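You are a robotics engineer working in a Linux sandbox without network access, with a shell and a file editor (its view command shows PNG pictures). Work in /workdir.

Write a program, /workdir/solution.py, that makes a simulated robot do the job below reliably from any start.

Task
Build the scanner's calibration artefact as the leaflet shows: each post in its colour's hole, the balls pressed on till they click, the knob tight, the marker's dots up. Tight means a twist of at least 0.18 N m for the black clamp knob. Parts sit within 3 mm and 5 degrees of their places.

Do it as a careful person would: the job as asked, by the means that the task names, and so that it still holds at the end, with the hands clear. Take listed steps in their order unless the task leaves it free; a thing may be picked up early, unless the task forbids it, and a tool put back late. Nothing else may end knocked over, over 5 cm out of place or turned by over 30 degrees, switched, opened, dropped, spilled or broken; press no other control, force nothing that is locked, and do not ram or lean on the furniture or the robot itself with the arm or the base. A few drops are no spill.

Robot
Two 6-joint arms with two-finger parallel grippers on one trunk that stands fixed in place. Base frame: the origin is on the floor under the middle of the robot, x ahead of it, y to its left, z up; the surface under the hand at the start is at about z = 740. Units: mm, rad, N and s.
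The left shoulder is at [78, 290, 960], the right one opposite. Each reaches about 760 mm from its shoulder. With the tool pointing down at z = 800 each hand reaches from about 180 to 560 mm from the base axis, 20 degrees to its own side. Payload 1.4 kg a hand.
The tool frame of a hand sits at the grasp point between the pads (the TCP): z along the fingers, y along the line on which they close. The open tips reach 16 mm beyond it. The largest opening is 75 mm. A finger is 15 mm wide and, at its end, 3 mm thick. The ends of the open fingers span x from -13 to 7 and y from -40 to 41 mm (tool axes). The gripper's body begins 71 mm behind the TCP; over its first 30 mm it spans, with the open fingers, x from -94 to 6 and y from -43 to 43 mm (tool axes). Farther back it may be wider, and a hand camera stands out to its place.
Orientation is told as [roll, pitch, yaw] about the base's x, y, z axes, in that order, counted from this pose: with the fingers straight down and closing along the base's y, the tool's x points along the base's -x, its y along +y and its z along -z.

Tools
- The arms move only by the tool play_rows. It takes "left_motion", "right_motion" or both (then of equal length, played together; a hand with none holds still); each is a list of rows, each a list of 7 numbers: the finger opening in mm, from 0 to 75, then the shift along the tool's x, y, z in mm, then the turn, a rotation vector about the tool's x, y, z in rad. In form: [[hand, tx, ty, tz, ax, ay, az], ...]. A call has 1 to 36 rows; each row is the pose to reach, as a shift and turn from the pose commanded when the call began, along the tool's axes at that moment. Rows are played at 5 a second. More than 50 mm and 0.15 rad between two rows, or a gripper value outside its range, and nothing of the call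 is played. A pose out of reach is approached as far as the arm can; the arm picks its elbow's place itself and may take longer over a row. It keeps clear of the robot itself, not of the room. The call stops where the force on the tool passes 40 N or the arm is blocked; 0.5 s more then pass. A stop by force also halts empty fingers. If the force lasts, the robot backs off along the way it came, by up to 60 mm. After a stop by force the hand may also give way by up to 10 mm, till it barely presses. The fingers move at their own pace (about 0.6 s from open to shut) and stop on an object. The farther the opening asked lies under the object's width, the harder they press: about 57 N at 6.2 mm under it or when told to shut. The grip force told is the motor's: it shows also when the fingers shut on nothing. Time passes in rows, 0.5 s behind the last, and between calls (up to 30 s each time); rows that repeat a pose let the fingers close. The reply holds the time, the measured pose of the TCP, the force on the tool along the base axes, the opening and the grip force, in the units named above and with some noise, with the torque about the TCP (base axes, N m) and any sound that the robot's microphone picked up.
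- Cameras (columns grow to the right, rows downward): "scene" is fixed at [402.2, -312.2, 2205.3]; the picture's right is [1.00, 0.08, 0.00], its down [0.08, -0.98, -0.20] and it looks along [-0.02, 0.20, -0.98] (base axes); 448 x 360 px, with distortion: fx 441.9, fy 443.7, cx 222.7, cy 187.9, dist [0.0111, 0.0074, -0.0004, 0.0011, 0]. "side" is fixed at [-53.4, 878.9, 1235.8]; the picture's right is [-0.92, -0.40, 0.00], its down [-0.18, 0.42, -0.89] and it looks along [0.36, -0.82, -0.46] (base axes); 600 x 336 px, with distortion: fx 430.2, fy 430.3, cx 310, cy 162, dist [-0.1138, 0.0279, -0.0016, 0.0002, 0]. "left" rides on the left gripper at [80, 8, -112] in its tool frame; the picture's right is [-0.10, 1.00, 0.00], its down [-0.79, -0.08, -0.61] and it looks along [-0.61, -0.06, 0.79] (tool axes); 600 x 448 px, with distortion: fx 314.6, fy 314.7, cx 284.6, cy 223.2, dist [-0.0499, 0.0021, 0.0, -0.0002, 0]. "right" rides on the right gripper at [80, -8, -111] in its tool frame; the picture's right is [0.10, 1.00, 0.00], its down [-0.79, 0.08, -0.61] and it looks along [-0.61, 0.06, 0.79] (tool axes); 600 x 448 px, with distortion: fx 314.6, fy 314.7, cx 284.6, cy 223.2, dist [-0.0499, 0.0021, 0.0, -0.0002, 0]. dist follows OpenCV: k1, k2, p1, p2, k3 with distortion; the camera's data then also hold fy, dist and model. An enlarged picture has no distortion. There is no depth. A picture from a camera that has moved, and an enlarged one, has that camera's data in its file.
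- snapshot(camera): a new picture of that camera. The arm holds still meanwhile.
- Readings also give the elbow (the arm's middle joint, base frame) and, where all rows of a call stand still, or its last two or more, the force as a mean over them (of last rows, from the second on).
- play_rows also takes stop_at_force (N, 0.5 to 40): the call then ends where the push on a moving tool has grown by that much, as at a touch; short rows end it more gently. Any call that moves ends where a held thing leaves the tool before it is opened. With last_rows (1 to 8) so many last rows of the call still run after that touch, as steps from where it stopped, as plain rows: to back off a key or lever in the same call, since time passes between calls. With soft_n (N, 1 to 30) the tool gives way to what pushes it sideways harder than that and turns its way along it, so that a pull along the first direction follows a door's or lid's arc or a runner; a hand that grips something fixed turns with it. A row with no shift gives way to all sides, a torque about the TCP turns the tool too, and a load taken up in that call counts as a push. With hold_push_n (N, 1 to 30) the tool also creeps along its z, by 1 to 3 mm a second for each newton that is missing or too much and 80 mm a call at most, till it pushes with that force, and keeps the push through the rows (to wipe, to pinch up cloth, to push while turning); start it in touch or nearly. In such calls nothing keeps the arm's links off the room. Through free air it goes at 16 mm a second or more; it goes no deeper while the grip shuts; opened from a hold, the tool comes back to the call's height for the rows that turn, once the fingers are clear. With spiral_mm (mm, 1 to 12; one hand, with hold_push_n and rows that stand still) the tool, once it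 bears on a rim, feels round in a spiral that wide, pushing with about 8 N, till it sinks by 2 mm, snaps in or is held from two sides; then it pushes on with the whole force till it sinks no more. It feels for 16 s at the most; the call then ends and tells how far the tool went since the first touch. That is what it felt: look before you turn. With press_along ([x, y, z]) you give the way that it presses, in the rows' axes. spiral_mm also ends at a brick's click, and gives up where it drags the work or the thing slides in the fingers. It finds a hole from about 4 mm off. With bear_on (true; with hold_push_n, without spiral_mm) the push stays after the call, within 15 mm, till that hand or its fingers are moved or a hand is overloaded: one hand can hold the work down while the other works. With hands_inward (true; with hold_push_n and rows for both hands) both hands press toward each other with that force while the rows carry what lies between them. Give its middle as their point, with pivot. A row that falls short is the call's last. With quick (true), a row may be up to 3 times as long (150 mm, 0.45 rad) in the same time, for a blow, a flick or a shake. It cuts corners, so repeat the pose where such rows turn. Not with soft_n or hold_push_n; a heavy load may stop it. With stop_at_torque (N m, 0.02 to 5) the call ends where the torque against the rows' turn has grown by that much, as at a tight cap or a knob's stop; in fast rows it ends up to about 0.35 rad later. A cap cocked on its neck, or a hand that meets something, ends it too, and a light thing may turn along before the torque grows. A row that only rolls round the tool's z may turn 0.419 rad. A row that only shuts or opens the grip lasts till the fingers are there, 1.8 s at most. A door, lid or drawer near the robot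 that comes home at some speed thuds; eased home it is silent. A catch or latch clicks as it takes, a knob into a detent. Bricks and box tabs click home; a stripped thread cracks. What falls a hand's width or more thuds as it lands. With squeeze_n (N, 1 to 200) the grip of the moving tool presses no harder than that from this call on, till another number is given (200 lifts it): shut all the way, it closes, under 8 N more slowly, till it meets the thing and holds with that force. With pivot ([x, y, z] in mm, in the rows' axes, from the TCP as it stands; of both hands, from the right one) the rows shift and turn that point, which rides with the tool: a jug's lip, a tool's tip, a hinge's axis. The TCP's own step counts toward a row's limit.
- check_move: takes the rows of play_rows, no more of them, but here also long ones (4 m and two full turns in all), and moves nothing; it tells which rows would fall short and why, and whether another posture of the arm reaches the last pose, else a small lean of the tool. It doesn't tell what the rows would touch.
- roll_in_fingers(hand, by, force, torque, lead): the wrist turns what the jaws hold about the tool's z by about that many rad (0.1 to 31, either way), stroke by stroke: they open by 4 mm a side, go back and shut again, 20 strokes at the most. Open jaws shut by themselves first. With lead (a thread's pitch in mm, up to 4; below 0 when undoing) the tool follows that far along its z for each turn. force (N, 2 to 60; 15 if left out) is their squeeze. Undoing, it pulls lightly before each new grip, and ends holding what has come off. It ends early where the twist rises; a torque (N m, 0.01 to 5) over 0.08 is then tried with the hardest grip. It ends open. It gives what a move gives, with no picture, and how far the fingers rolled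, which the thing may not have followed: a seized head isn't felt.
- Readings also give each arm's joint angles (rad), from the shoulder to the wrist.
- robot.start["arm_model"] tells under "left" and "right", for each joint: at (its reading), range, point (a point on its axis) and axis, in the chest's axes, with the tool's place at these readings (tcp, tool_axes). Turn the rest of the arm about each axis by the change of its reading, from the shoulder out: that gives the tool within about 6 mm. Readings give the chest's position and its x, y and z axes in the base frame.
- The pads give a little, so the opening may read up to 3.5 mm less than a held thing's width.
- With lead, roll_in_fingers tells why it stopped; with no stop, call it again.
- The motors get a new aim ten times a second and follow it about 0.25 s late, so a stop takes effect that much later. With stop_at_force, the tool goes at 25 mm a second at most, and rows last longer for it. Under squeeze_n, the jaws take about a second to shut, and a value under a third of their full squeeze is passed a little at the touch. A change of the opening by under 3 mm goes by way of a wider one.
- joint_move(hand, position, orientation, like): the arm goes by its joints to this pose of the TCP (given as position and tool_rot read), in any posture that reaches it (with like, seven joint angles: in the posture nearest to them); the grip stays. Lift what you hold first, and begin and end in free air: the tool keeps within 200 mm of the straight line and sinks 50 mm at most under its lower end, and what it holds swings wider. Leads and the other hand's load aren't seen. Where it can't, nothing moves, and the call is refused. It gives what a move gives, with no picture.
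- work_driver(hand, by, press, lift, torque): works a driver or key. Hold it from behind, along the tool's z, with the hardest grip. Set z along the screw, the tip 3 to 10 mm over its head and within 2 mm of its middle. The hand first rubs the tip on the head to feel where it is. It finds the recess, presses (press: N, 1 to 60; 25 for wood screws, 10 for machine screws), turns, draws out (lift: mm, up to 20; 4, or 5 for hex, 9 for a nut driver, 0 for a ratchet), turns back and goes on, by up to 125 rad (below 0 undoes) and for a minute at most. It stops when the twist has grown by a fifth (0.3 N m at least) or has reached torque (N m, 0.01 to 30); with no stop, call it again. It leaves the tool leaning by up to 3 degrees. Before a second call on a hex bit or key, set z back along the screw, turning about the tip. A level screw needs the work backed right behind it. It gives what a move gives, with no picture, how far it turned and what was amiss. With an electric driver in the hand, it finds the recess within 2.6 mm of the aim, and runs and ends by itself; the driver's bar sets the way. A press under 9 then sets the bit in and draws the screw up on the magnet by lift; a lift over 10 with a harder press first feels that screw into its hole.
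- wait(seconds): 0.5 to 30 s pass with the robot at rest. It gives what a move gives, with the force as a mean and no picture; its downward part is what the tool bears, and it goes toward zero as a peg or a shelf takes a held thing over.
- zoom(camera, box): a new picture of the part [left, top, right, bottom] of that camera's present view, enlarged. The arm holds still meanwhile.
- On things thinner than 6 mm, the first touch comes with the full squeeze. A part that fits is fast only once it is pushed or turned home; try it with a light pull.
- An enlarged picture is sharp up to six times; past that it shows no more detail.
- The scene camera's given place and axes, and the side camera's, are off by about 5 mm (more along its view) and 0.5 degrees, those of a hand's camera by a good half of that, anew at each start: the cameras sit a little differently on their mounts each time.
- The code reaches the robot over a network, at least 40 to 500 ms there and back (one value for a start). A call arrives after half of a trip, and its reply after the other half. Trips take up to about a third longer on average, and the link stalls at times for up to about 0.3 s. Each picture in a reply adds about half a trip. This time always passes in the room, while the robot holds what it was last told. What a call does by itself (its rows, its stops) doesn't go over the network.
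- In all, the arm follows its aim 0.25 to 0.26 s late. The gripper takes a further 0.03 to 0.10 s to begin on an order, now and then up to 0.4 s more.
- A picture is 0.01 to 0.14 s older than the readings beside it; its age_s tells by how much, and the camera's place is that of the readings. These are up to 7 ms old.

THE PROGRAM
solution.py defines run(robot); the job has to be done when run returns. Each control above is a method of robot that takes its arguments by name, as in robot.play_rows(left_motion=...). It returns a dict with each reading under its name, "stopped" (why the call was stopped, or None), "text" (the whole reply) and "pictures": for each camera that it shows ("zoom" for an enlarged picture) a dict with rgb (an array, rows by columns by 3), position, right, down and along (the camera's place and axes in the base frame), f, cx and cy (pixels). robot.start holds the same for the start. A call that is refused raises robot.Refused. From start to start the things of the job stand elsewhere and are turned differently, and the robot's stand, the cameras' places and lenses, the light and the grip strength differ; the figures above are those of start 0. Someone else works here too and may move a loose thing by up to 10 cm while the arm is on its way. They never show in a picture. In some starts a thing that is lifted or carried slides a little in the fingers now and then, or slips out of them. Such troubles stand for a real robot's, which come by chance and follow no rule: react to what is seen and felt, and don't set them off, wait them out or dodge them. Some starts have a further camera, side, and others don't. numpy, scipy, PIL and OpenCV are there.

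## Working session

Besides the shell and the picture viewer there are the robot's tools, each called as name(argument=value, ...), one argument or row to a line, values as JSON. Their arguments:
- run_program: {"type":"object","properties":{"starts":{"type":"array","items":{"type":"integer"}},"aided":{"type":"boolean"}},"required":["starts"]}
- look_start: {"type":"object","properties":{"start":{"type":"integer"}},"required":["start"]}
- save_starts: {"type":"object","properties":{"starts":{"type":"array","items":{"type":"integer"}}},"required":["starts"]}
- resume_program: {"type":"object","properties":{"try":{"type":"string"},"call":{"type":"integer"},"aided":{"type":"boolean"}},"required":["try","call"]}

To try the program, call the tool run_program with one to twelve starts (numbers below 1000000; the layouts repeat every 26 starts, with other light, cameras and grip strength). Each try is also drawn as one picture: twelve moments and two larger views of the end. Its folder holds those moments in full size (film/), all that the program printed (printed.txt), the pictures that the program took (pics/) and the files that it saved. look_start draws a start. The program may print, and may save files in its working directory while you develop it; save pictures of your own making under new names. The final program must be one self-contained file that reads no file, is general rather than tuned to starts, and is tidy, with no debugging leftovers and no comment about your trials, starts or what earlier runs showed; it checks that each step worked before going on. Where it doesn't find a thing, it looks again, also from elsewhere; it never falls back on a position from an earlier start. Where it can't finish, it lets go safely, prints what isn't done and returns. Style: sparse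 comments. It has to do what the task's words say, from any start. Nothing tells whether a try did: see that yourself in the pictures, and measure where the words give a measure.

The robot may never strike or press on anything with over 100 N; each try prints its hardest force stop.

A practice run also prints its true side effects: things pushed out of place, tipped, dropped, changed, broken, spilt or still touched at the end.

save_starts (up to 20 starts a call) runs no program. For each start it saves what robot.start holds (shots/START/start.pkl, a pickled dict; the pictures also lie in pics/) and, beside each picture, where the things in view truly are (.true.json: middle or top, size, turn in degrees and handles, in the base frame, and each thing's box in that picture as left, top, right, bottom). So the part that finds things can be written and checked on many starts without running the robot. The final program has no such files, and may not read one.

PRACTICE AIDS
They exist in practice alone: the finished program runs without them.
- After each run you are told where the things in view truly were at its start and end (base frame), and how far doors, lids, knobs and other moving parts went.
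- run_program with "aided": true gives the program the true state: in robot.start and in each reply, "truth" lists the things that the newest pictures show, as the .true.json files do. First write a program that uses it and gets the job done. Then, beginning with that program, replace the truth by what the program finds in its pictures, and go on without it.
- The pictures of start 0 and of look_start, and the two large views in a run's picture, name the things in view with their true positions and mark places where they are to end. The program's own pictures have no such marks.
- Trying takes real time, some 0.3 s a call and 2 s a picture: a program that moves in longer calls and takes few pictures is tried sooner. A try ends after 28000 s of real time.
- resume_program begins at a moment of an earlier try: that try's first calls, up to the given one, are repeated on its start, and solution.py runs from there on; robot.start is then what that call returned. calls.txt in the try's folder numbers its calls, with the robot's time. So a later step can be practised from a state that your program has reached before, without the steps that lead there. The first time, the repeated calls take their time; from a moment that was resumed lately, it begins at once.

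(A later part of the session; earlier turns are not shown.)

```bash
cd /workdir; ls; cat lib.txt; cat build.sh; wc -l src/*.py
```

```text
L.py
__pycache__
bak
body_rows.pkl
build.sh
cal2.pkl
caldata.pkl
dv.py
ed.py
g1.py
k0.py
k1.py
lib.txt
lv.py
m0.py
m1.py
m10.py
m11.py
m12.py
m2.py
m3.py
m4.py
m5.py
m6.py
m7.py
m8.py
m9.py
mock.py
mont.py
nt.sh
o1.txt
o2.txt
old
pics
pk.py
pk2.py
q1.py
q2.py
qq.py
rel.py
rel2.py
rel3.py
runs
shots
solution.py
src
start0
sv
t1.py
t10.py
t11.py
t12.py
t13.py
t14.py
t15.py
t16.py
t17.py
t18.py
t19.py
t2.py
t20.py
t21.py
t22.py
t23.py
t24.py
t25.py
t26.py
t27.py
t28.py
t29.py
t3.py
t30.py
t31.py
t32.py
t33.py
t4.py
t40.py
t41.py
t42.py
t43.py
t44.py
t45.py
t46.py
t47.py
t48.py
t49.py
t5.py
t50.py
t6.py
t7.py
t8.py
t9.py
tab.py
tr.py
tr2.py
v
a_geom.py c_cam.py d_shape.py e_kit.py f_fit.py g_arm.py h_world.py i_find.py j_plan.py k_job.py x_dev.py
#!/bin/sh
cd /workdir/src; cat "$@" > ../solution.py; cd ..; python3 -m py_compile solution.py
   159 src/a_geom.py
    44 src/b_arm0.py
    36 src/c_cam.py
   154 src/d_shape.py
    38 src/e1.py
    19 src/e10.py
    30 src/e11.py
    54 src/e12.py
    49 src/e13.py
    16 src/e14.py
    22 src/e15.py
    17 src/e16.py
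    12 src/e17.py
    36 src/e18.py
    24 src/e19.py
    25 src/e2.py
    25 src/e20.py
    40 src/e21.py
    26 src/e22.py
    35 src/e3.py
    31 src/e4.py
    25 src/e5.py
    85 src/e6.py
    20 src/e7.py
    21 src/e8.py
    21 src/e9.py
   106 src/e_kit.py
   198 src/f_fit.py
   263 src/g_arm.py
   161 src/h_world.py
   173 src/i_find.py
   217 src/j_plan.py
   736 src/k_job.py
   108 src/x_dev.py
    25 src/y_drop.py
    20 src/z_run.py
  3071 total
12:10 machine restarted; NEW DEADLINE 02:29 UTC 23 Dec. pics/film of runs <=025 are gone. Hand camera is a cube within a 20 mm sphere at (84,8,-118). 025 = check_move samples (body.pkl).
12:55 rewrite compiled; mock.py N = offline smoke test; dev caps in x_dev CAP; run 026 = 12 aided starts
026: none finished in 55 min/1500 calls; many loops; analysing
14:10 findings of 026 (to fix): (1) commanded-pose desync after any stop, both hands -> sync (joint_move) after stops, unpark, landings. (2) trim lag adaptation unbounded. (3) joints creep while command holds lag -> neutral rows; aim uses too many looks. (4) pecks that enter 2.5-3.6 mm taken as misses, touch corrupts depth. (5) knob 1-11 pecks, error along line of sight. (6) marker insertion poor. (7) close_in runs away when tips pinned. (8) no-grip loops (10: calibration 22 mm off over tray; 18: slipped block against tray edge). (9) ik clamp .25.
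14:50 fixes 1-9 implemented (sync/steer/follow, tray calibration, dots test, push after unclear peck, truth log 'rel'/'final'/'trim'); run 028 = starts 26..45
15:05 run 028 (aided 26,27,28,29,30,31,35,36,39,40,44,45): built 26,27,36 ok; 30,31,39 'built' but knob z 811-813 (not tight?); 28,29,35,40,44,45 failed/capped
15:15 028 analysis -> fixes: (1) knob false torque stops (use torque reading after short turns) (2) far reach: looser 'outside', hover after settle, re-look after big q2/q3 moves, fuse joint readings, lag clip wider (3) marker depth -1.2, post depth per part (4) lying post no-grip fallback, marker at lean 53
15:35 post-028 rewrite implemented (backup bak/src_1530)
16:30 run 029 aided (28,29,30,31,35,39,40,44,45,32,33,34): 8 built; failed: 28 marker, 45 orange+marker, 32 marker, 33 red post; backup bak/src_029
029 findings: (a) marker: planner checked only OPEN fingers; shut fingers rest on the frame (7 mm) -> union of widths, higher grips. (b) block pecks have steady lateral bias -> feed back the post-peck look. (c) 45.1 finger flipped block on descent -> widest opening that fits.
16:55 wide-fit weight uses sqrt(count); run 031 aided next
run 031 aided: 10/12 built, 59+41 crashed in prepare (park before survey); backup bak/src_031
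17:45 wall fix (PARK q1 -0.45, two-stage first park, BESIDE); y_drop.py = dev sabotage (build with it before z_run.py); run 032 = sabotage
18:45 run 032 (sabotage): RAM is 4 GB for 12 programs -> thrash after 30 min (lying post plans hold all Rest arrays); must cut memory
```

```bash
cd /workdir; cat src/k_job.py
```

```text
class Step:
    """A part's place on the base, the height over it at which the part first engages, and the pushes that seat it."""

    def __init__(self, kind, place, entry, forces, mate=None):
        self.kind, self.T, self.entry, self.forces = kind, pose(place), entry, forces
        self.mate = np.array([*(mate or place[:2]), place[2]])

    def goal(self, B, T):
        """The pose in its place on a base at B that is nearest to a part's pose T."""
        S = B @ self.T
        if is_round(self.kind):
            return pose(S[:3, 3], swing(T[:3, 2], S[:3, 2]) @ T[:3, :3])
        return max(S @ symmetries(self.kind), key=lambda C: C[:3, 0] @ T[:3, 0])

    def engaged(self, goal, T):
        d = gap(goal, T)
        return norm(d[:2]) < 6 and d[2] < self.entry - 3.5 and norm(d[3:]) < 0.25

    def holds(self, goal, T, camera):
        """Whether a part seen at T sits at its goal; a camera judges distance less well than direction."""
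        middle = SHAPES[self.kind].middle
        d, sight = apply(T, middle) - apply(goal, middle), unit(apply(T, middle) - camera[:3, 3])
        across, along, tilt = TOLERANCES[family(self.kind)]
        return norm(np.cross(d, sight)) < across and abs(d @ sight) < along and norm(gap(goal, T)[3:]) < tilt


STEPS = ([Step(colour + " block", (62, 40, i * THICK), STUD_TOP - i * THICK, [5], STUD) for i, colour in enumerate(BLOCKS)] +
         [Step("knob", (*STUD, 3 * THICK), STUD_TOP - 3 * THICK, [4]), Step("marker", (*FRAME, 0), 7, [6])] +
         [Step(colour + " post", (*at, -SPIGOT), SPIGOT, [6, 14]) for colour, at in HOLES] +
         [Step("ball", (*at, POSTS[colour] - SPIGOT - TIP), TIP, [6, 10, 14, 17]) for colour, at in HOLES])
TOLERANCES = {"block": (2.2, 4.5, 0.06), "marker": (2.6, 4.5, 0.07), "knob": (2.6, 8, 9), "post": (2.4, 8, 0.13), "ball": (5, 9, 9)}
ENOUGH = {"block": 0.44, "marker": 0.35, "knob": 0.25, "post": 0.35, "ball": 0.35}
DEPTH = {"marker": -1.2, "post": -0.8}
AIM = {"block": 0.5, "marker": 0.45, "knob": 0.4, "post": 0.6, "ball": 0.8}
# Pictures misjudge most along their line of sight, so further tries go mainly forward and back.
MISSES = [(0, 0), (0, 0), (1.2, 0), (-1.2, 0), (0, 1), (0, -1), (2.4, 0), (-2.4, 0), (1.2, 1), (-1.2, -1), (1.2, -1), (-1.2, 1)]


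def longest(flags):
    """The indices of the longest run of true flags."""
    labels, count = ndimage.label(np.asarray(flags, bool))
    return max((np.flatnonzero(labels == k + 1) for k in range(count)), key=len, default=np.zeros(0, int))


def outward(arm, point):
    return np.arctan2(point[1] - 300 * SIDE[arm.hand], point[0] - 60)


def squared(kind, H):
    """A part's pose in the tool's axes once the pads have centred it and set it straight."""
    middle, R = SHAPES[kind].middle, H[:3, :3]
    if not is_round(kind):
        side = R[:, np.abs(R[1]).argmax()]
        R = swing(side, side * [0, 1, 0]) @ R
    elif kind != "ball":
        R = swing(R[:, 2], R[:, 2] * [1, 0, 1]) @ R
    return pose(apply(H, middle) * [1, 0, 1] - R @ middle, R)


class Job:
    def __init__(self, robot):
        self.robot, self.faults = robot, (Trouble, robot.Refused, ValueError, IndexError)
        self.arms = [Arm(robot, hand) for hand in HANDS]
        self.eyes = {arm: Eye(robot, arm) for arm in self.arms}
        self.base, self.fixed, self.loose, self.built, self.ghosts = None, [], [], [], []
        self.held, self.holder, self.H, self.source, self.placed = None, None, None, None, None
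        self.plain, self.depth = 0.0, 0.0

    def assembly(self, steps=None):
        """The base with what is built on it, or with the parts of these steps."""
        thing = Thing("base", self.base.T)
        thing.shape = Shape(thing.shape.solids + [solid.moved(step.T[:3, 3]) for step in steps or self.built
                                                  for solid in SHAPES[step.kind].solids])
        return thing

    def things(self, but=None, steps=None):
        base = [self.assembly(steps)] if self.base else []
        return self.fixed + base + [t for t in self.loose if t is not but and t is not self.held]

    # Survey and calibration

    def overview(self):
        """A sharp picture of the table from the scene camera."""
        whole = View(self.robot.snapshot(camera="scene")["pictures"]["scene"])
        table = np.array(list(itertools.product(np.arange(150, 750, 15), np.arange(-660, 650, 15), [750])))
        uv = whole.pixel(apply(inv(whole.T), table))
        uv = uv[whole.inside(uv)]
        size = whole.size * whole.f[0] / (whole.T[2, 3] - TABLE_Z)
        counts = np.ceil((np.ptp(uv, axis=0) - 4) / (size - 4)).astype(int)
        tiles = []
        for corner in itertools.product(*map(np.linspace, uv.min(0), uv.max(0) - size, counts)):
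            if ((uv >= np.add(corner, 2)) & (uv <= corner + size - 2)).all(1).any():
                corners = [int(v) for v in (*corner, *(corner + size + 1))]
                tiles.append(View(self.robot.zoom(camera="scene", box=corners)["pictures"]["zoom"]))
        return Picture(stitch(whole, tiles), colour_cast(whole.rgb))

    def survey(self):
        picture = self.overview()
        self.fixed, self.loose = [], [t for t in (self.held, self.placed) if t]
        for kind in ("leaflet", "beige tray", "blue tray"):
            self.fixed.append(find(picture, kind, 1, self.fixed)[0][1])
        self.base = find(picture, "base", 1, self.fixed)[0][1]
        wanted = collections.Counter(step.kind for step in STEPS if step not in self.built)
        for kind, count in (wanted - collections.Counter(t.kind for t in self.loose)).items():
            self.loose += [thing for score, thing in self.likeliest(picture, kind, count) if score > (0.16 if kind == "blue post" else 0.27)]

    def search(self, kind):
        """Look for a part with every camera that can see the table, and take the likeliest find."""
        self.park()
        found = self.likeliest(self.overview(), kind, 1)
        for arm, yaw, (far, lean) in itertools.product(self.arms, (0.5, -0.45), ((240, 0.0), (390, 0.35))):
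            yaw *= SIDE[arm.hand]
            self.travel(arm, pose([60, 300 * SIDE[arm.hand], 1010] + rz(yaw) @ [far, 0, 0], tool_axes(yaw, lean)), land=False)
            hand = Thing(kind, arm.T)
            hand.shape = hand_shape(round(arm.width))
            found += self.likeliest(self.eyes[arm].picture(), kind, 1, [hand])
            if any(score > 0.45 for score, _ in found):
                break
        self.loose.append(max(found, key=lambda f: f[0])[1])

    def likeliest(self, picture, kind, count, hiding=()):
        """Parts of a kind in a picture, with their scores; those that a hand has looked for in vain score less."""
        rests = RESTS[family(kind)][:1 if kind == "ball" else None]
        found = []
        for score, thing in find(picture, kind, count, [*self.things(), *hiding], rests):
            misses = sum(t.kind == kind and norm(t.middle - thing.middle) < 14 for t in self.ghosts)
            found.append((score * 0.6 ** misses, thing))
        found.sort(key=lambda f: -f[0])
        note("found", kind, [(round(s, 2), t.middle.round().tolist(), round(t.T[2, 2])) for s, t in found[:count + 1]])  # dev
        return found[:count]

    def calibrate(self, arm):
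        eye, base, seen = self.eyes[arm], self.assembly(), 0
        tray = max(self.fixed[1:], key=lambda t: SIDE[arm.hand] * t.middle[1])
        for thing, yaw, lean in ((base, 0, 0.15), (base, 0.9, 0.35), (base, -0.9, 0.35), (tray, -0.6, 0.1), (tray, 0.6, 0.25)):
            middle = thing.T[:3, 3]
            self.travel(arm, pose(middle, tool_axes(outward(arm, middle) + yaw, lean)) @ pose([45, 0, -150]), land=False)
            picture = eye.picture()
            fit = wide_fit(picture, thing.shape, inv(picture.T) @ thing.T, eye.hiding(self.loose), 45,
                           np.radians([-8, -4, 0, 4, 8]), (0.94, 1, 1.06))
            note("calibrate", arm.hand, thing.kind, fit.support, fit.count, gap(thing.T, eye.T @ fit.T) * [1, 1, 1, 57, 57, 57])  # dev
            if fit.support > 0.5 and fit.count > 70:
                eye.learn(fit.T, thing.T, [0.7] * 3 + [0.003] * 3 if thing is base else [1.5] * 3 + [0.01] * 3)
                seen += thing is base
        note("offsets", np.degrees(arm.offset), arm.shift)  # dev
        return seen > 1

    # Moving

    def travel(self, arm, T, land=True):
        """Go to a pose, rising over whatever is in the way. The other arm parks first."""
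        self.park(but=arm)
        if arm.parked:
            arm.sync()
            self.move(arm, arm.at(np.r_[min(arm.solve(T)[0], 0), PARK[1:]]), False)
        self.move(arm, T, land)

    def park(self, but=None):
        for arm in self.arms:
            if arm is not but and not arm.parked:
                self.move(arm, arm.at(np.r_[min(arm.q[0], 0), PARK[1:]]), False)
                self.move(arm, arm.at(PARK), False)

    def move(self, arm, T, land):
        relief, goal, width = Relief(self.things()), arm.solve(T), round(max(arm.grip, arm.width))
        points, room = hand_points(width)
        if self.held and self.holder is arm:
            load = apply(self.H, self.held.shape.skin)
            points, room = np.vstack([points, load]), np.r_[room, np.zeros(len(load))]
        count = 2 + int(np.abs((goal - arm.q) * [550, 450, 300, 250, 250, 250]).max() / 36)
        poses = arm.at(np.linspace(arm.q, goal, count))
        rise = (22 + room - relief.clearance(apply(poses, points), 3)).max(1).clip(0)
        over = shifted(poses, ndimage.maximum_filter1d(rise, 5)[:, None] * UP)
        path = arm.line(poses[0], over[0], 25)
        for S in over:
            away = arm.solve(shifted(S, np.arange(0, 121, 10)[:, None] * (rz(outward(arm, S[:3, 3])) @ [1, 0, 0.7])))
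            path.append(away[np.argmax(body_room(arm.hand, away, width) > 6)])
        arm.forget(0.7)
        stopped = arm.steer(path + path[-1:] * 2)
        if not stopped and (np.abs(path[-1] - arm.q) > 1.8 * STICK).any():
            note("ADRIFT", np.degrees(path[-1] - arm.q))  # dev
            arm.sync()
        if land and not stopped and norm(arm.T[:3, 3] - T[:3, 3]) > 9:
            stopped = arm.glide(T, 14)
        if stopped:
            raise Trouble(stopped)

    # Looking

    def near(self, part):
        return [t for t in self.things(part) if norm(t.middle - part.middle) < t.shape.reach + 160]

    def views(self, arm, part, R):
        """Take the hand to poses from which it sees a part: first with its axes about R, then from other sides."""
        relief, count, lean = Relief(self.things()), 0, lean_of(R)
        leans = np.clip(lean, -0.2, 0.45) + np.array([0, 0.15, 0.3, -0.2, 0.45, 0.6])
        for yaw in (0, 0.9, -0.9, 0.5, -0.5, 1.5, -1.5, 0.25, -0.25):
            poses = pose(part.middle + 15 * UP, rz(yaw) @ R @ ry(lean - leans)) @ pose([15, 0, -50])
            able = np.isfinite(stance_cost(arm, relief, poses, round(arm.grip), care=0.5))
            if count < 3 and (able.any() or not yaw):
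                self.travel(arm, poses[able.argmax() if able.any() else np.abs(leans - lean).argmin()], land=False)
                count += 1
                yield count

    def sight(self, arm, part, search, tilt=0.02, may_lean=False):
        """A fit of a part to a new picture."""
        eye = self.eyes[arm]
        picture = eye.picture(part.middle, 2 * (part.shape.reach + search) + 12)
        others, middle = eye.hiding(self.near(part)), pose(part.middle)

        def attempt(T, tilt):
            for reach in (search, 0):
                sigma = doubt(T, search / 2, min(search / 4, 5), tilt, 0.1)
                fit = Fit([picture], part.shape, inv(eye.T) @ T, sigma, others, reach)
                T = eye.T @ fit.T
            return fit

        fit = attempt(part.T, tilt)
        if may_lean and fit.support < ENOUGH[family(part.kind)] + 0.15:
            starts = [middle @ pose(R=turn(v)) @ inv(middle) @ part.T for v in 0.14 * np.vstack([np.eye(3), -np.eye(3)])]
            leaning = max((attempt(T, 0.1) for T in starts), key=lambda f: f.support)
            fit = leaning if leaning.support > fit.support + 0.1 * (tilt < 0.05) else fit
        T = eye.T @ fit.T  # dev
        note("sight", part.kind, fit.support, T[:3, 3] - part.T[:3, 3], np.degrees(turn_of(T @ inv(part.T))))  # dev
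        return fit

    def spot(self, arm, part, R):
        """Measure a loose part from above it. Tells whether it lies as was thought."""
        eye, before, middle = self.eyes[arm], part.T, pose(part.shape.middle)
        steady = part.kind == "ball" or is_round(part.kind) and before[2, 2] > 0.99
        for _ in self.views(arm, part, R):
            fit = self.sight(arm, part, 22, 0.012 if steady else 0.1, part.kind != "ball")
            if fit.support > ENOUGH[family(part.kind)]:
                break
        else:
            self.ghosts.append(Thing(part.kind, before))
            raise Lost(f"the {part.kind} is not where it was")
        if norm((eye.T @ fit.T @ middle - before @ middle)[:3, 3]) < 16:
            eye.learn(fit.T @ middle, before @ middle, [3, 3, 2, 9, 9, 9])
        part.T = eye.T @ fit.T
        if part.kind == "ball" and not part.inspected:
            self.find_collar(arm, part)
        if part.kind == "marker" and dots_amiss(fit):
            part.T = part.T @ middle @ pose(R=OVER) @ inv(middle)
        self.level(arm, part, before)
        part.inspected = True
        d = gap(before @ middle, part.T @ middle)
        return norm(d[:3]) < 8 and norm(d[3:5 if is_round(part.kind) else 6]) < 0.08

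    def level(self, arm, part, before):
        """Take up this arm's error in height here, by the ground under a part or else by its height as known before."""
        P, moved = apply(part.T, part.shape.skin), part.middle - apply(before, part.shape.middle)
        z = ground(self.fixed + [self.base], np.vstack([P + d for d in circle(ORIGIN, UP, 10, 99, 4)[0]]), 1)
        same = norm(moved[:2]) < 16 and angle(part.T[:3, 2], before[:3, 2]) < 0.1
        error = P[:, 2].min() - z[0] if np.ptp(z) < 1 else moved[2] * same
        note("level", error, np.ptp(z), same)  # dev
        if abs(error) < 14 and z.min() < TABLE_Z + PLATE - 1:
            arm.shift, part.T = arm.shift - error * UP, shifted(part.T, -error * UP)

    def find_collar(self, arm, part):
        """Look at a ball from several sides. It stands on its collar unless that shows elsewhere."""
        votes = np.zeros(len(WAYS))
        for _ in self.views(arm, part, tool_axes(outward(arm, part.middle), 0.35)):
            fit = self.sight(arm, part, 8, 0.012)
            ways = WAYS @ self.eyes[arm].T[:3, :3]
            if fit.support > ENOUGH["ball"]:
                votes += edge_votes(fit, ways) + colour_votes(fit, ways)
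            note("collar", votes.max(), WAYS[votes.argmax()], [t for t in tru("ball") if norm(t[0] - part.middle) < 30])  # dev
        part.T = pointed(part.T, WAYS[votes.argmax()] if votes.max() > 22 else -UP)

    def check_hold(self):
< truncated lines 274-435 >
...pose(R=rz(yaw) @ turn(tilt * closing)) @ inv(middle) @ target for yaw in yaws for tilt in tilts]
                       for yaws, tilts in (([0], [0]), ([-0.25, -0.12, 0.12, 0.25], [0]), ([-0.12, 0, 0.12], [-0.06, 0.06]))]
        relief = Relief(self.things())
        spots = free_spots(part.kind, self.things(), relief)
        choices += [rest_poses(part.kind, R, spots, relief) for R in RESTS[family(part.kind)][:2]]
        stances = (self.stance(poses, care=care) for poses in choices if poses for care in (0.3, -0.6))
        return next((T for T in stances if T is not None), self.source)

    def put_down(self, target=None):
        arm, part, T = self.holder, self.held, self.rest_for(target)
        self.travel(arm, arm.raised(T @ inv(self.H), 28))
        self.sight_held(4)
        arm.settle(T @ inv(self.H), 16)
        for depth in (2, 9):
            arm.dip(self.H[:3, 3], self.height(T) + depth, touch=True)
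            if self.height(T) > -depth:
                break
        note("put down", T[:3, 3], T[2, 2], target is not None and gap(target, T)[:3], self.height(T))  # dev
        part.T = shifted(T, ((arm.T @ self.H)[:3, 3] - T[:3, 3]) * [1, 1, 0])
        self.let_go(arm, part.kind)

    # Fitting

    def height(self, goal, point=(0, 0, 0)):
        return apply(self.holder.T @ self.H, point)[2] - apply(goal, point)[2]

    def measure(self, step, slack, seated=False):
        """The held part's goal, from a look at both it and the base, and its point that meets the base first."""
        arm, part = self.holder, self.held
        part.T = arm.T @ self.H
        picture = self.eyes[arm].picture(part.middle - (0.3 * part.shape.reach + 4) * UP, 2 * part.shape.reach + 50)
        self.sight_held(slack, picture, seated)
        B = self.sight_base(arm, step.mate + step.entry * UP, [part], [picture])
        part.T = arm.T @ self.H
        goal = step.goal(B, part.T)
        dev_rel(self, step, goal, "seated" if seated else "look")  # dev
        return goal, apply(inv(goal) @ B, step.mate)

    def aim(self, step, miss):
        """Hover with the held part just over its place, and line it up by sight, so that q1 alone takes it in."""
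        arm, within = self.holder, AIM[family(step.kind)]
        for look in range(6):
            goal, tip = self.measure(step, 4 if look == 0 else 1)
            gate = shifted(goal, miss + (step.entry - 1) * UP)
            T, point, target = gate @ inv(self.H), apply(self.H, tip), apply(gate, tip)
            yaw = None if is_round(step.kind) else T
            dq = arm.correction(point, target, yaw)[0]
            tilt = angle((arm.at(arm.q + arm.slack + dq) @ self.H)[:3, 2], gate[:3, 2])
            note("aim", target - apply(arm.T, point), np.degrees(dq), np.degrees(tilt))  # dev
            if self.snapped(step):
                break
            if norm(gap(arm.T, T)[:3]) > 60 or norm(gap(arm.T, T)[3:]) > 0.26:
                raise Trouble(f"the {step.kind} is far from its place")
            if look < 3 and tilt > (0.05 if step.kind == "ball" else 0.024) * (1 + look / 4) and arm.settle(T, 17):
                continue
            before, clear = arm.q, 6.5 + 4 * abs(np.sin(lean_of(T)))
            over = min(self.height(gate, tip), dq[1] * arm.lever(point))
            if not clear < over < clear + 9:
                arm.dip(point, over - clear - 4)
            arm.nudge(point, target, yaw, within + 0.04 * look)
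            if norm(gap(arm.at(before), arm.at(arm.q))[:3]) < (5 + look) * within:
                break
        return goal

    def snapped(self, step):
        return step.kind == "ball" and self.holder.clicked

    def sink(self, step, goal):
        """Work the held part down into its place; where it sticks, the wrist wiggles under a light push."""
        arm, stuck, end = self.holder, 0, KNOB_RISE * (step.kind == "knob")
        for _ in range(14):
            before = self.height(goal)
            inside = before < step.entry - 5
            if before < end + 2 or stuck > 1 + 2 * inside or self.snapped(step):
                break
            if inside and before > end + 9:
                arm.glide(shifted(arm.T, -min(before + 2, 16) * UP), 4)
            if before - self.height(goal) < 4:
                arm.push(self.H[:3, 3], 4 + stuck, roll=0.8 if is_round(step.kind) else 1.0 + 0.4 * stuck)
                arm.relax()
            stuck += before - self.height(goal) < 0.7
            note("sink", self.height(goal) - step.entry, self.height(goal), stuck)  # dev
            dev_rel(self, step, goal, "shaken")  # dev

    def press(self, step):
        for force in step.forces:
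            if force == step.forces[0] or not self.snapped(step):
                self.holder.push(self.H[:3, 3], force, shake=force < 14)
                note("pressed", force)  # dev
        self.holder.relax()

    def back_out(self, step, level):
        """Lift the held part off its place. A post on the rim shows by its seeming level how its distance is misjudged."""
        arm = self.holder
        slope = unit(self.eyes[arm].T[:3, 3] - self.held.middle)[2]
        note("touch", level, slope, self.depth)  # dev
        if level < -4:
            return arm.glide(shifted(arm.T, (12 - level) * UP))
        if level < 4 and family(step.kind) == "post":
            self.depth = np.clip(self.depth + 0.5 * level * slope / (slope ** 2 + 0.08), -4, 3)
        arm.dip(self.H[:3, 3], min(level, 0) - 11)

    def seat(self, step, goal=None):
        """Put the held part in its place, unless it has engaged at goal already; it is still held afterwards."""
        arm, arm.clicked, bias = self.holder, False, np.zeros(3)
        for miss in MISSES:
            miss = rz(heading(arm.T) + np.pi) @ [*miss, 0]
            if goal is None:
                goal = self.aim(step, miss - bias)
                if not self.snapped(step):
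                    arm.dip(self.H[:3, 3], self.height(goal) - step.entry + 6, touch=True)
                note("pecked", (arm.T @ self.H - goal)[:3, 3] - step.entry * UP)  # dev
                dev_rel(self, step, goal, "pecked")  # dev
            self.sink(step, goal)
            if self.height(goal) < min(8, step.entry - 3):
                self.press(step)
            if self.snapped(step):
                return
            goal, tip = self.measure(step, 3, seated=True)
            level = self.height(goal) - step.entry
            note("IN PLACE?", gap(goal, self.held.T) * [1, 1, 1, 57, 57, 57], step.holds(goal, self.held.T, self.eyes[arm].T))  # dev
            if level < -3.8 if step.kind == "knob" else step.kind != "ball" and step.holds(goal, self.held.T, self.eyes[arm].T):
                return
            if abs(level) < 3:
                bias += 0.6 * np.clip(apply(self.held.T, tip) - apply(goal, tip) - miss, -2, 2) * [1, 1, 0]
                note("bias", bias)  # dev
            self.back_out(step, level)
            goal, self.plain = None, 1.0
        arm.barred.append(arm.T)
        raise Trouble(f"the {step.kind} does not go in")

    def confirm(self, arm, step, part):
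        """See that a part which was let go sits in its place."""
        for look in range(3):
            if look:
                arm.glide(shifted(arm.T @ pose(R=rz(0.2 * (-1) ** look)), 10 * UP))
            seen, T, goal = self.sight_placed(arm, step, part, 0.04)
            if seen and step.holds(goal, T, self.eyes[arm].T) and (step.kind != "ball" or arm.clicked):
                return
        self.placed = None
        if not seen:
            raise Lost(f"the {part.kind} has left its place")
        part.T, part.inspected = T, True
        raise Trouble(f"the {part.kind} is not home")

    # The knob

    def turning_stance(self, part):
        """The arm, the grip and the first and last yaw of a long stroke about the stud."""
        relief, yaws = Relief(self.things(part)), np.radians(np.arange(360, -360, -6))
        foot, options = apply(self.base.T, [*STUD, 3 * THICK]), []
        for arm, lean, care in itertools.product(self.arms, np.radians(np.arange(0, 49, 6)), (3.0, 1.4, 0.6)):
            G = pose(18.5 * UP, tool_axes(0, lean)) @ pose([1, 0, -7])
            run = longest(np.isfinite(stance_cost(arm, relief, pose(foot, rz(yaws)) @ G, 50, 0, care)))
            if len(run) > 4:
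                options.append((min(len(run), 34) - 14 * lean + 14 * np.log(care), arm, G, yaws[run[0]], yaws[run[-1]]))
        if not options:
            raise Trouble("no hand can turn the knob")
        return max(options, key=lambda o: o[0])[1:]

    def grasp_knob(self, arm, step, part, hold):
        """Shut the fingers on the knob on its stud; hold is the tool's pose about its foot. Returns where that foot is."""
        seen, T, goal = self.sight_placed(arm, step, part, 0.01)
        if not seen or norm((T - goal)[:2, 3]) > 7:
            return None
        part.T = pose(goal[:3, 3] + np.clip(T[2, 3] - goal[2, 3], 0, KNOB_RISE) * UP)
        if norm((part.T @ hold - arm.T)[:3, 3]) > 3.5 and arm.close_in(part.T @ hold, False) > 8:
            raise Trouble("the fingers do not get round the knob")
        arm.squeeze(0.0)
        if abs(arm.width - part_width("knob")) > 4:
            raise Trouble("the fingers missed the knob")
        return part.T[:3, 3]

    def tighten(self, step, part):
        """Screw the knob down, feeling its torque. Once it resists, a new grip goes on in small turns till it is tight."""
        arm, G, first, last = self.turning_stance(part)
        note("turning", arm.hand, np.degrees([first, last, np.arccos(-G[2, 2])]))  # dev
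        arm.grip, hard, turned = 50, 0, 0.0
        self.travel(arm, pose(part.T[:3, 3] + 40 * UP, rz(first)) @ G)

        def sweep(start, end, sink):
            yaws = np.linspace(start, end, 2 + int(abs(end - start) / 0.11))[1:, None]
            return arm.follow(arm.solve(pose(foot - sink * (first - yaws) / (first - last) * UP, rz(yaws[:, 0])) @ G))

        while turned < 10 * 2 * np.pi and hard < 9:
            foot, yaw = self.grasp_knob(arm, step, part, pose(R=rz(first)) @ G), first
            if foot is None:
                if turned:
                    raise Trouble("the hand has lost sight of the knob")
                self.placed = None
                raise Lost("the knob has left the stud")
            while yaw > last + 0.1:
                start, yaw = yaw, max(last, yaw - (0.25 if hard else 0.75))
                stopped, torque = sweep(start, yaw, 3.0), arm.reply[arm.hand + "_torque"][2]
                turned += start - yaw
                note("stroke", np.degrees(first - yaw), np.degrees(turned), torque, hard, stopped or "")  # dev
                if hard and not stopped and torque > max(0.42 - 0.06 * hard, 0.22):
                    self.let_go(arm, "knob")
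                    return arm
                hard = hard + 1 if stopped or torque > 0.22 else 0
                if stopped or hard == 1:
                    break
            arm.relax()
            arm.squeeze(50)
            sweep(yaw, first, 0.0)
        raise Trouble("the knob does not get tight")

    # The job

    def place(self, step, enough):
        """Take a part to its place and let it go, or else to a rest on its way there."""
        goal = None
        if not self.held:
            move = self.fetch(step, enough)
            goal = step.goal(self.base.T, move.part.T)
            if move.target is not None or not step.engaged(goal, move.part.T):
                goal = None
                self.lift()
            if move.target is not None:
                return self.put_down(move.target)
        arm, part = self.holder, self.held
        if goal is None:
            stances = (self.stance(shifted(self.base.T @ step.T, 2 * UP), LEANS.get(step.kind, 0.25), care) for care in (1.0, 0.3, -0.6))
            T = next((T for T in stances if T is not None), None) if part.kind == step.kind else None
            if T is None:
                return self.put_down()
            self.travel(arm, arm.raised(shifted(T, step.entry * UP) @ inv(self.H), 22))
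        try:
            self.seat(step, goal)
        except Trouble:
            if self.held and not self.snapped(step):
                raise
        part.T = arm.T @ self.H if self.held else step.goal(self.base.T, part.T)
        self.placed = part
        self.let_go(arm, part.kind)

    def build(self, step, enough):
        if not self.placed:
            self.place(step, enough)
        part = self.placed
        if part:
            self.confirm(self.tighten(step, part) if step.kind == "knob" else self.holder, step, part)
            self.loose, self.placed = [t for t in self.loose if t is not part], None
            self.built.append(step)
            keep("final", step=STEPS.index(step), truth=tru(step.kind), base=tru("base"), call=DEV["robot"].n)  # dev

    def withdraw(self):
        """Lift the hands off whatever they are at."""
        for arm in self.arms:
            if not arm.parked:
                arm.relax()
                if not (self.held and self.holder is arm):
                    arm.squeeze(min(75, max(arm.grip, arm.width + 14)))
                if arm.T[2, 3] < 930:
                    arm.glide(shifted(arm.T, 45 * UP))

    def recover(self, trouble, again):
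        self.withdraw()
        self.check_hold()
        if isinstance(trouble, Lost):
            self.park()
            self.survey()
        elif self.held and again:
            self.put_down()

    def prepare(self):
        for _ in range(4):
            try:
                self.park()
                self.survey()
                if all([self.calibrate(arm) for arm in self.arms]):
                    return
            except self.faults:
                note("TROUBLE in prepare")  # dev
                self.withdraw()
        raise Trouble("the hands' cameras do not find the base")

    def finish(self, step):
        trouble, count = None, 0
        for arm in self.arms:
            arm.barred = []
        for attempt in range(20):
            try:
                if trouble:
                    self.recover(trouble, count % 2 == 0)
                trouble = None
                self.build(step, 10 + 4 * (attempt - count))
            except self.faults as error:
                trouble, count = error, count + 1
                note("TROUBLE", repr(error), tru(step.kind), "" if isinstance(error, Trouble) else traceback.format_exc())  # dev
                save(self, f"trouble{DEV['robot'].n}", trouble=repr(error))  # dev
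            if step in self.built:
                return
        raise Trouble(f"gave up on the {step.kind}: {trouble}")

    def close(self):
        """Put down what is held and take the hands away."""
        for action in (self.withdraw, self.check_hold, lambda: self.held and self.put_down(), self.park):
            try:
                action()
            except self.faults as error:
                print("While clearing away:", error)
```

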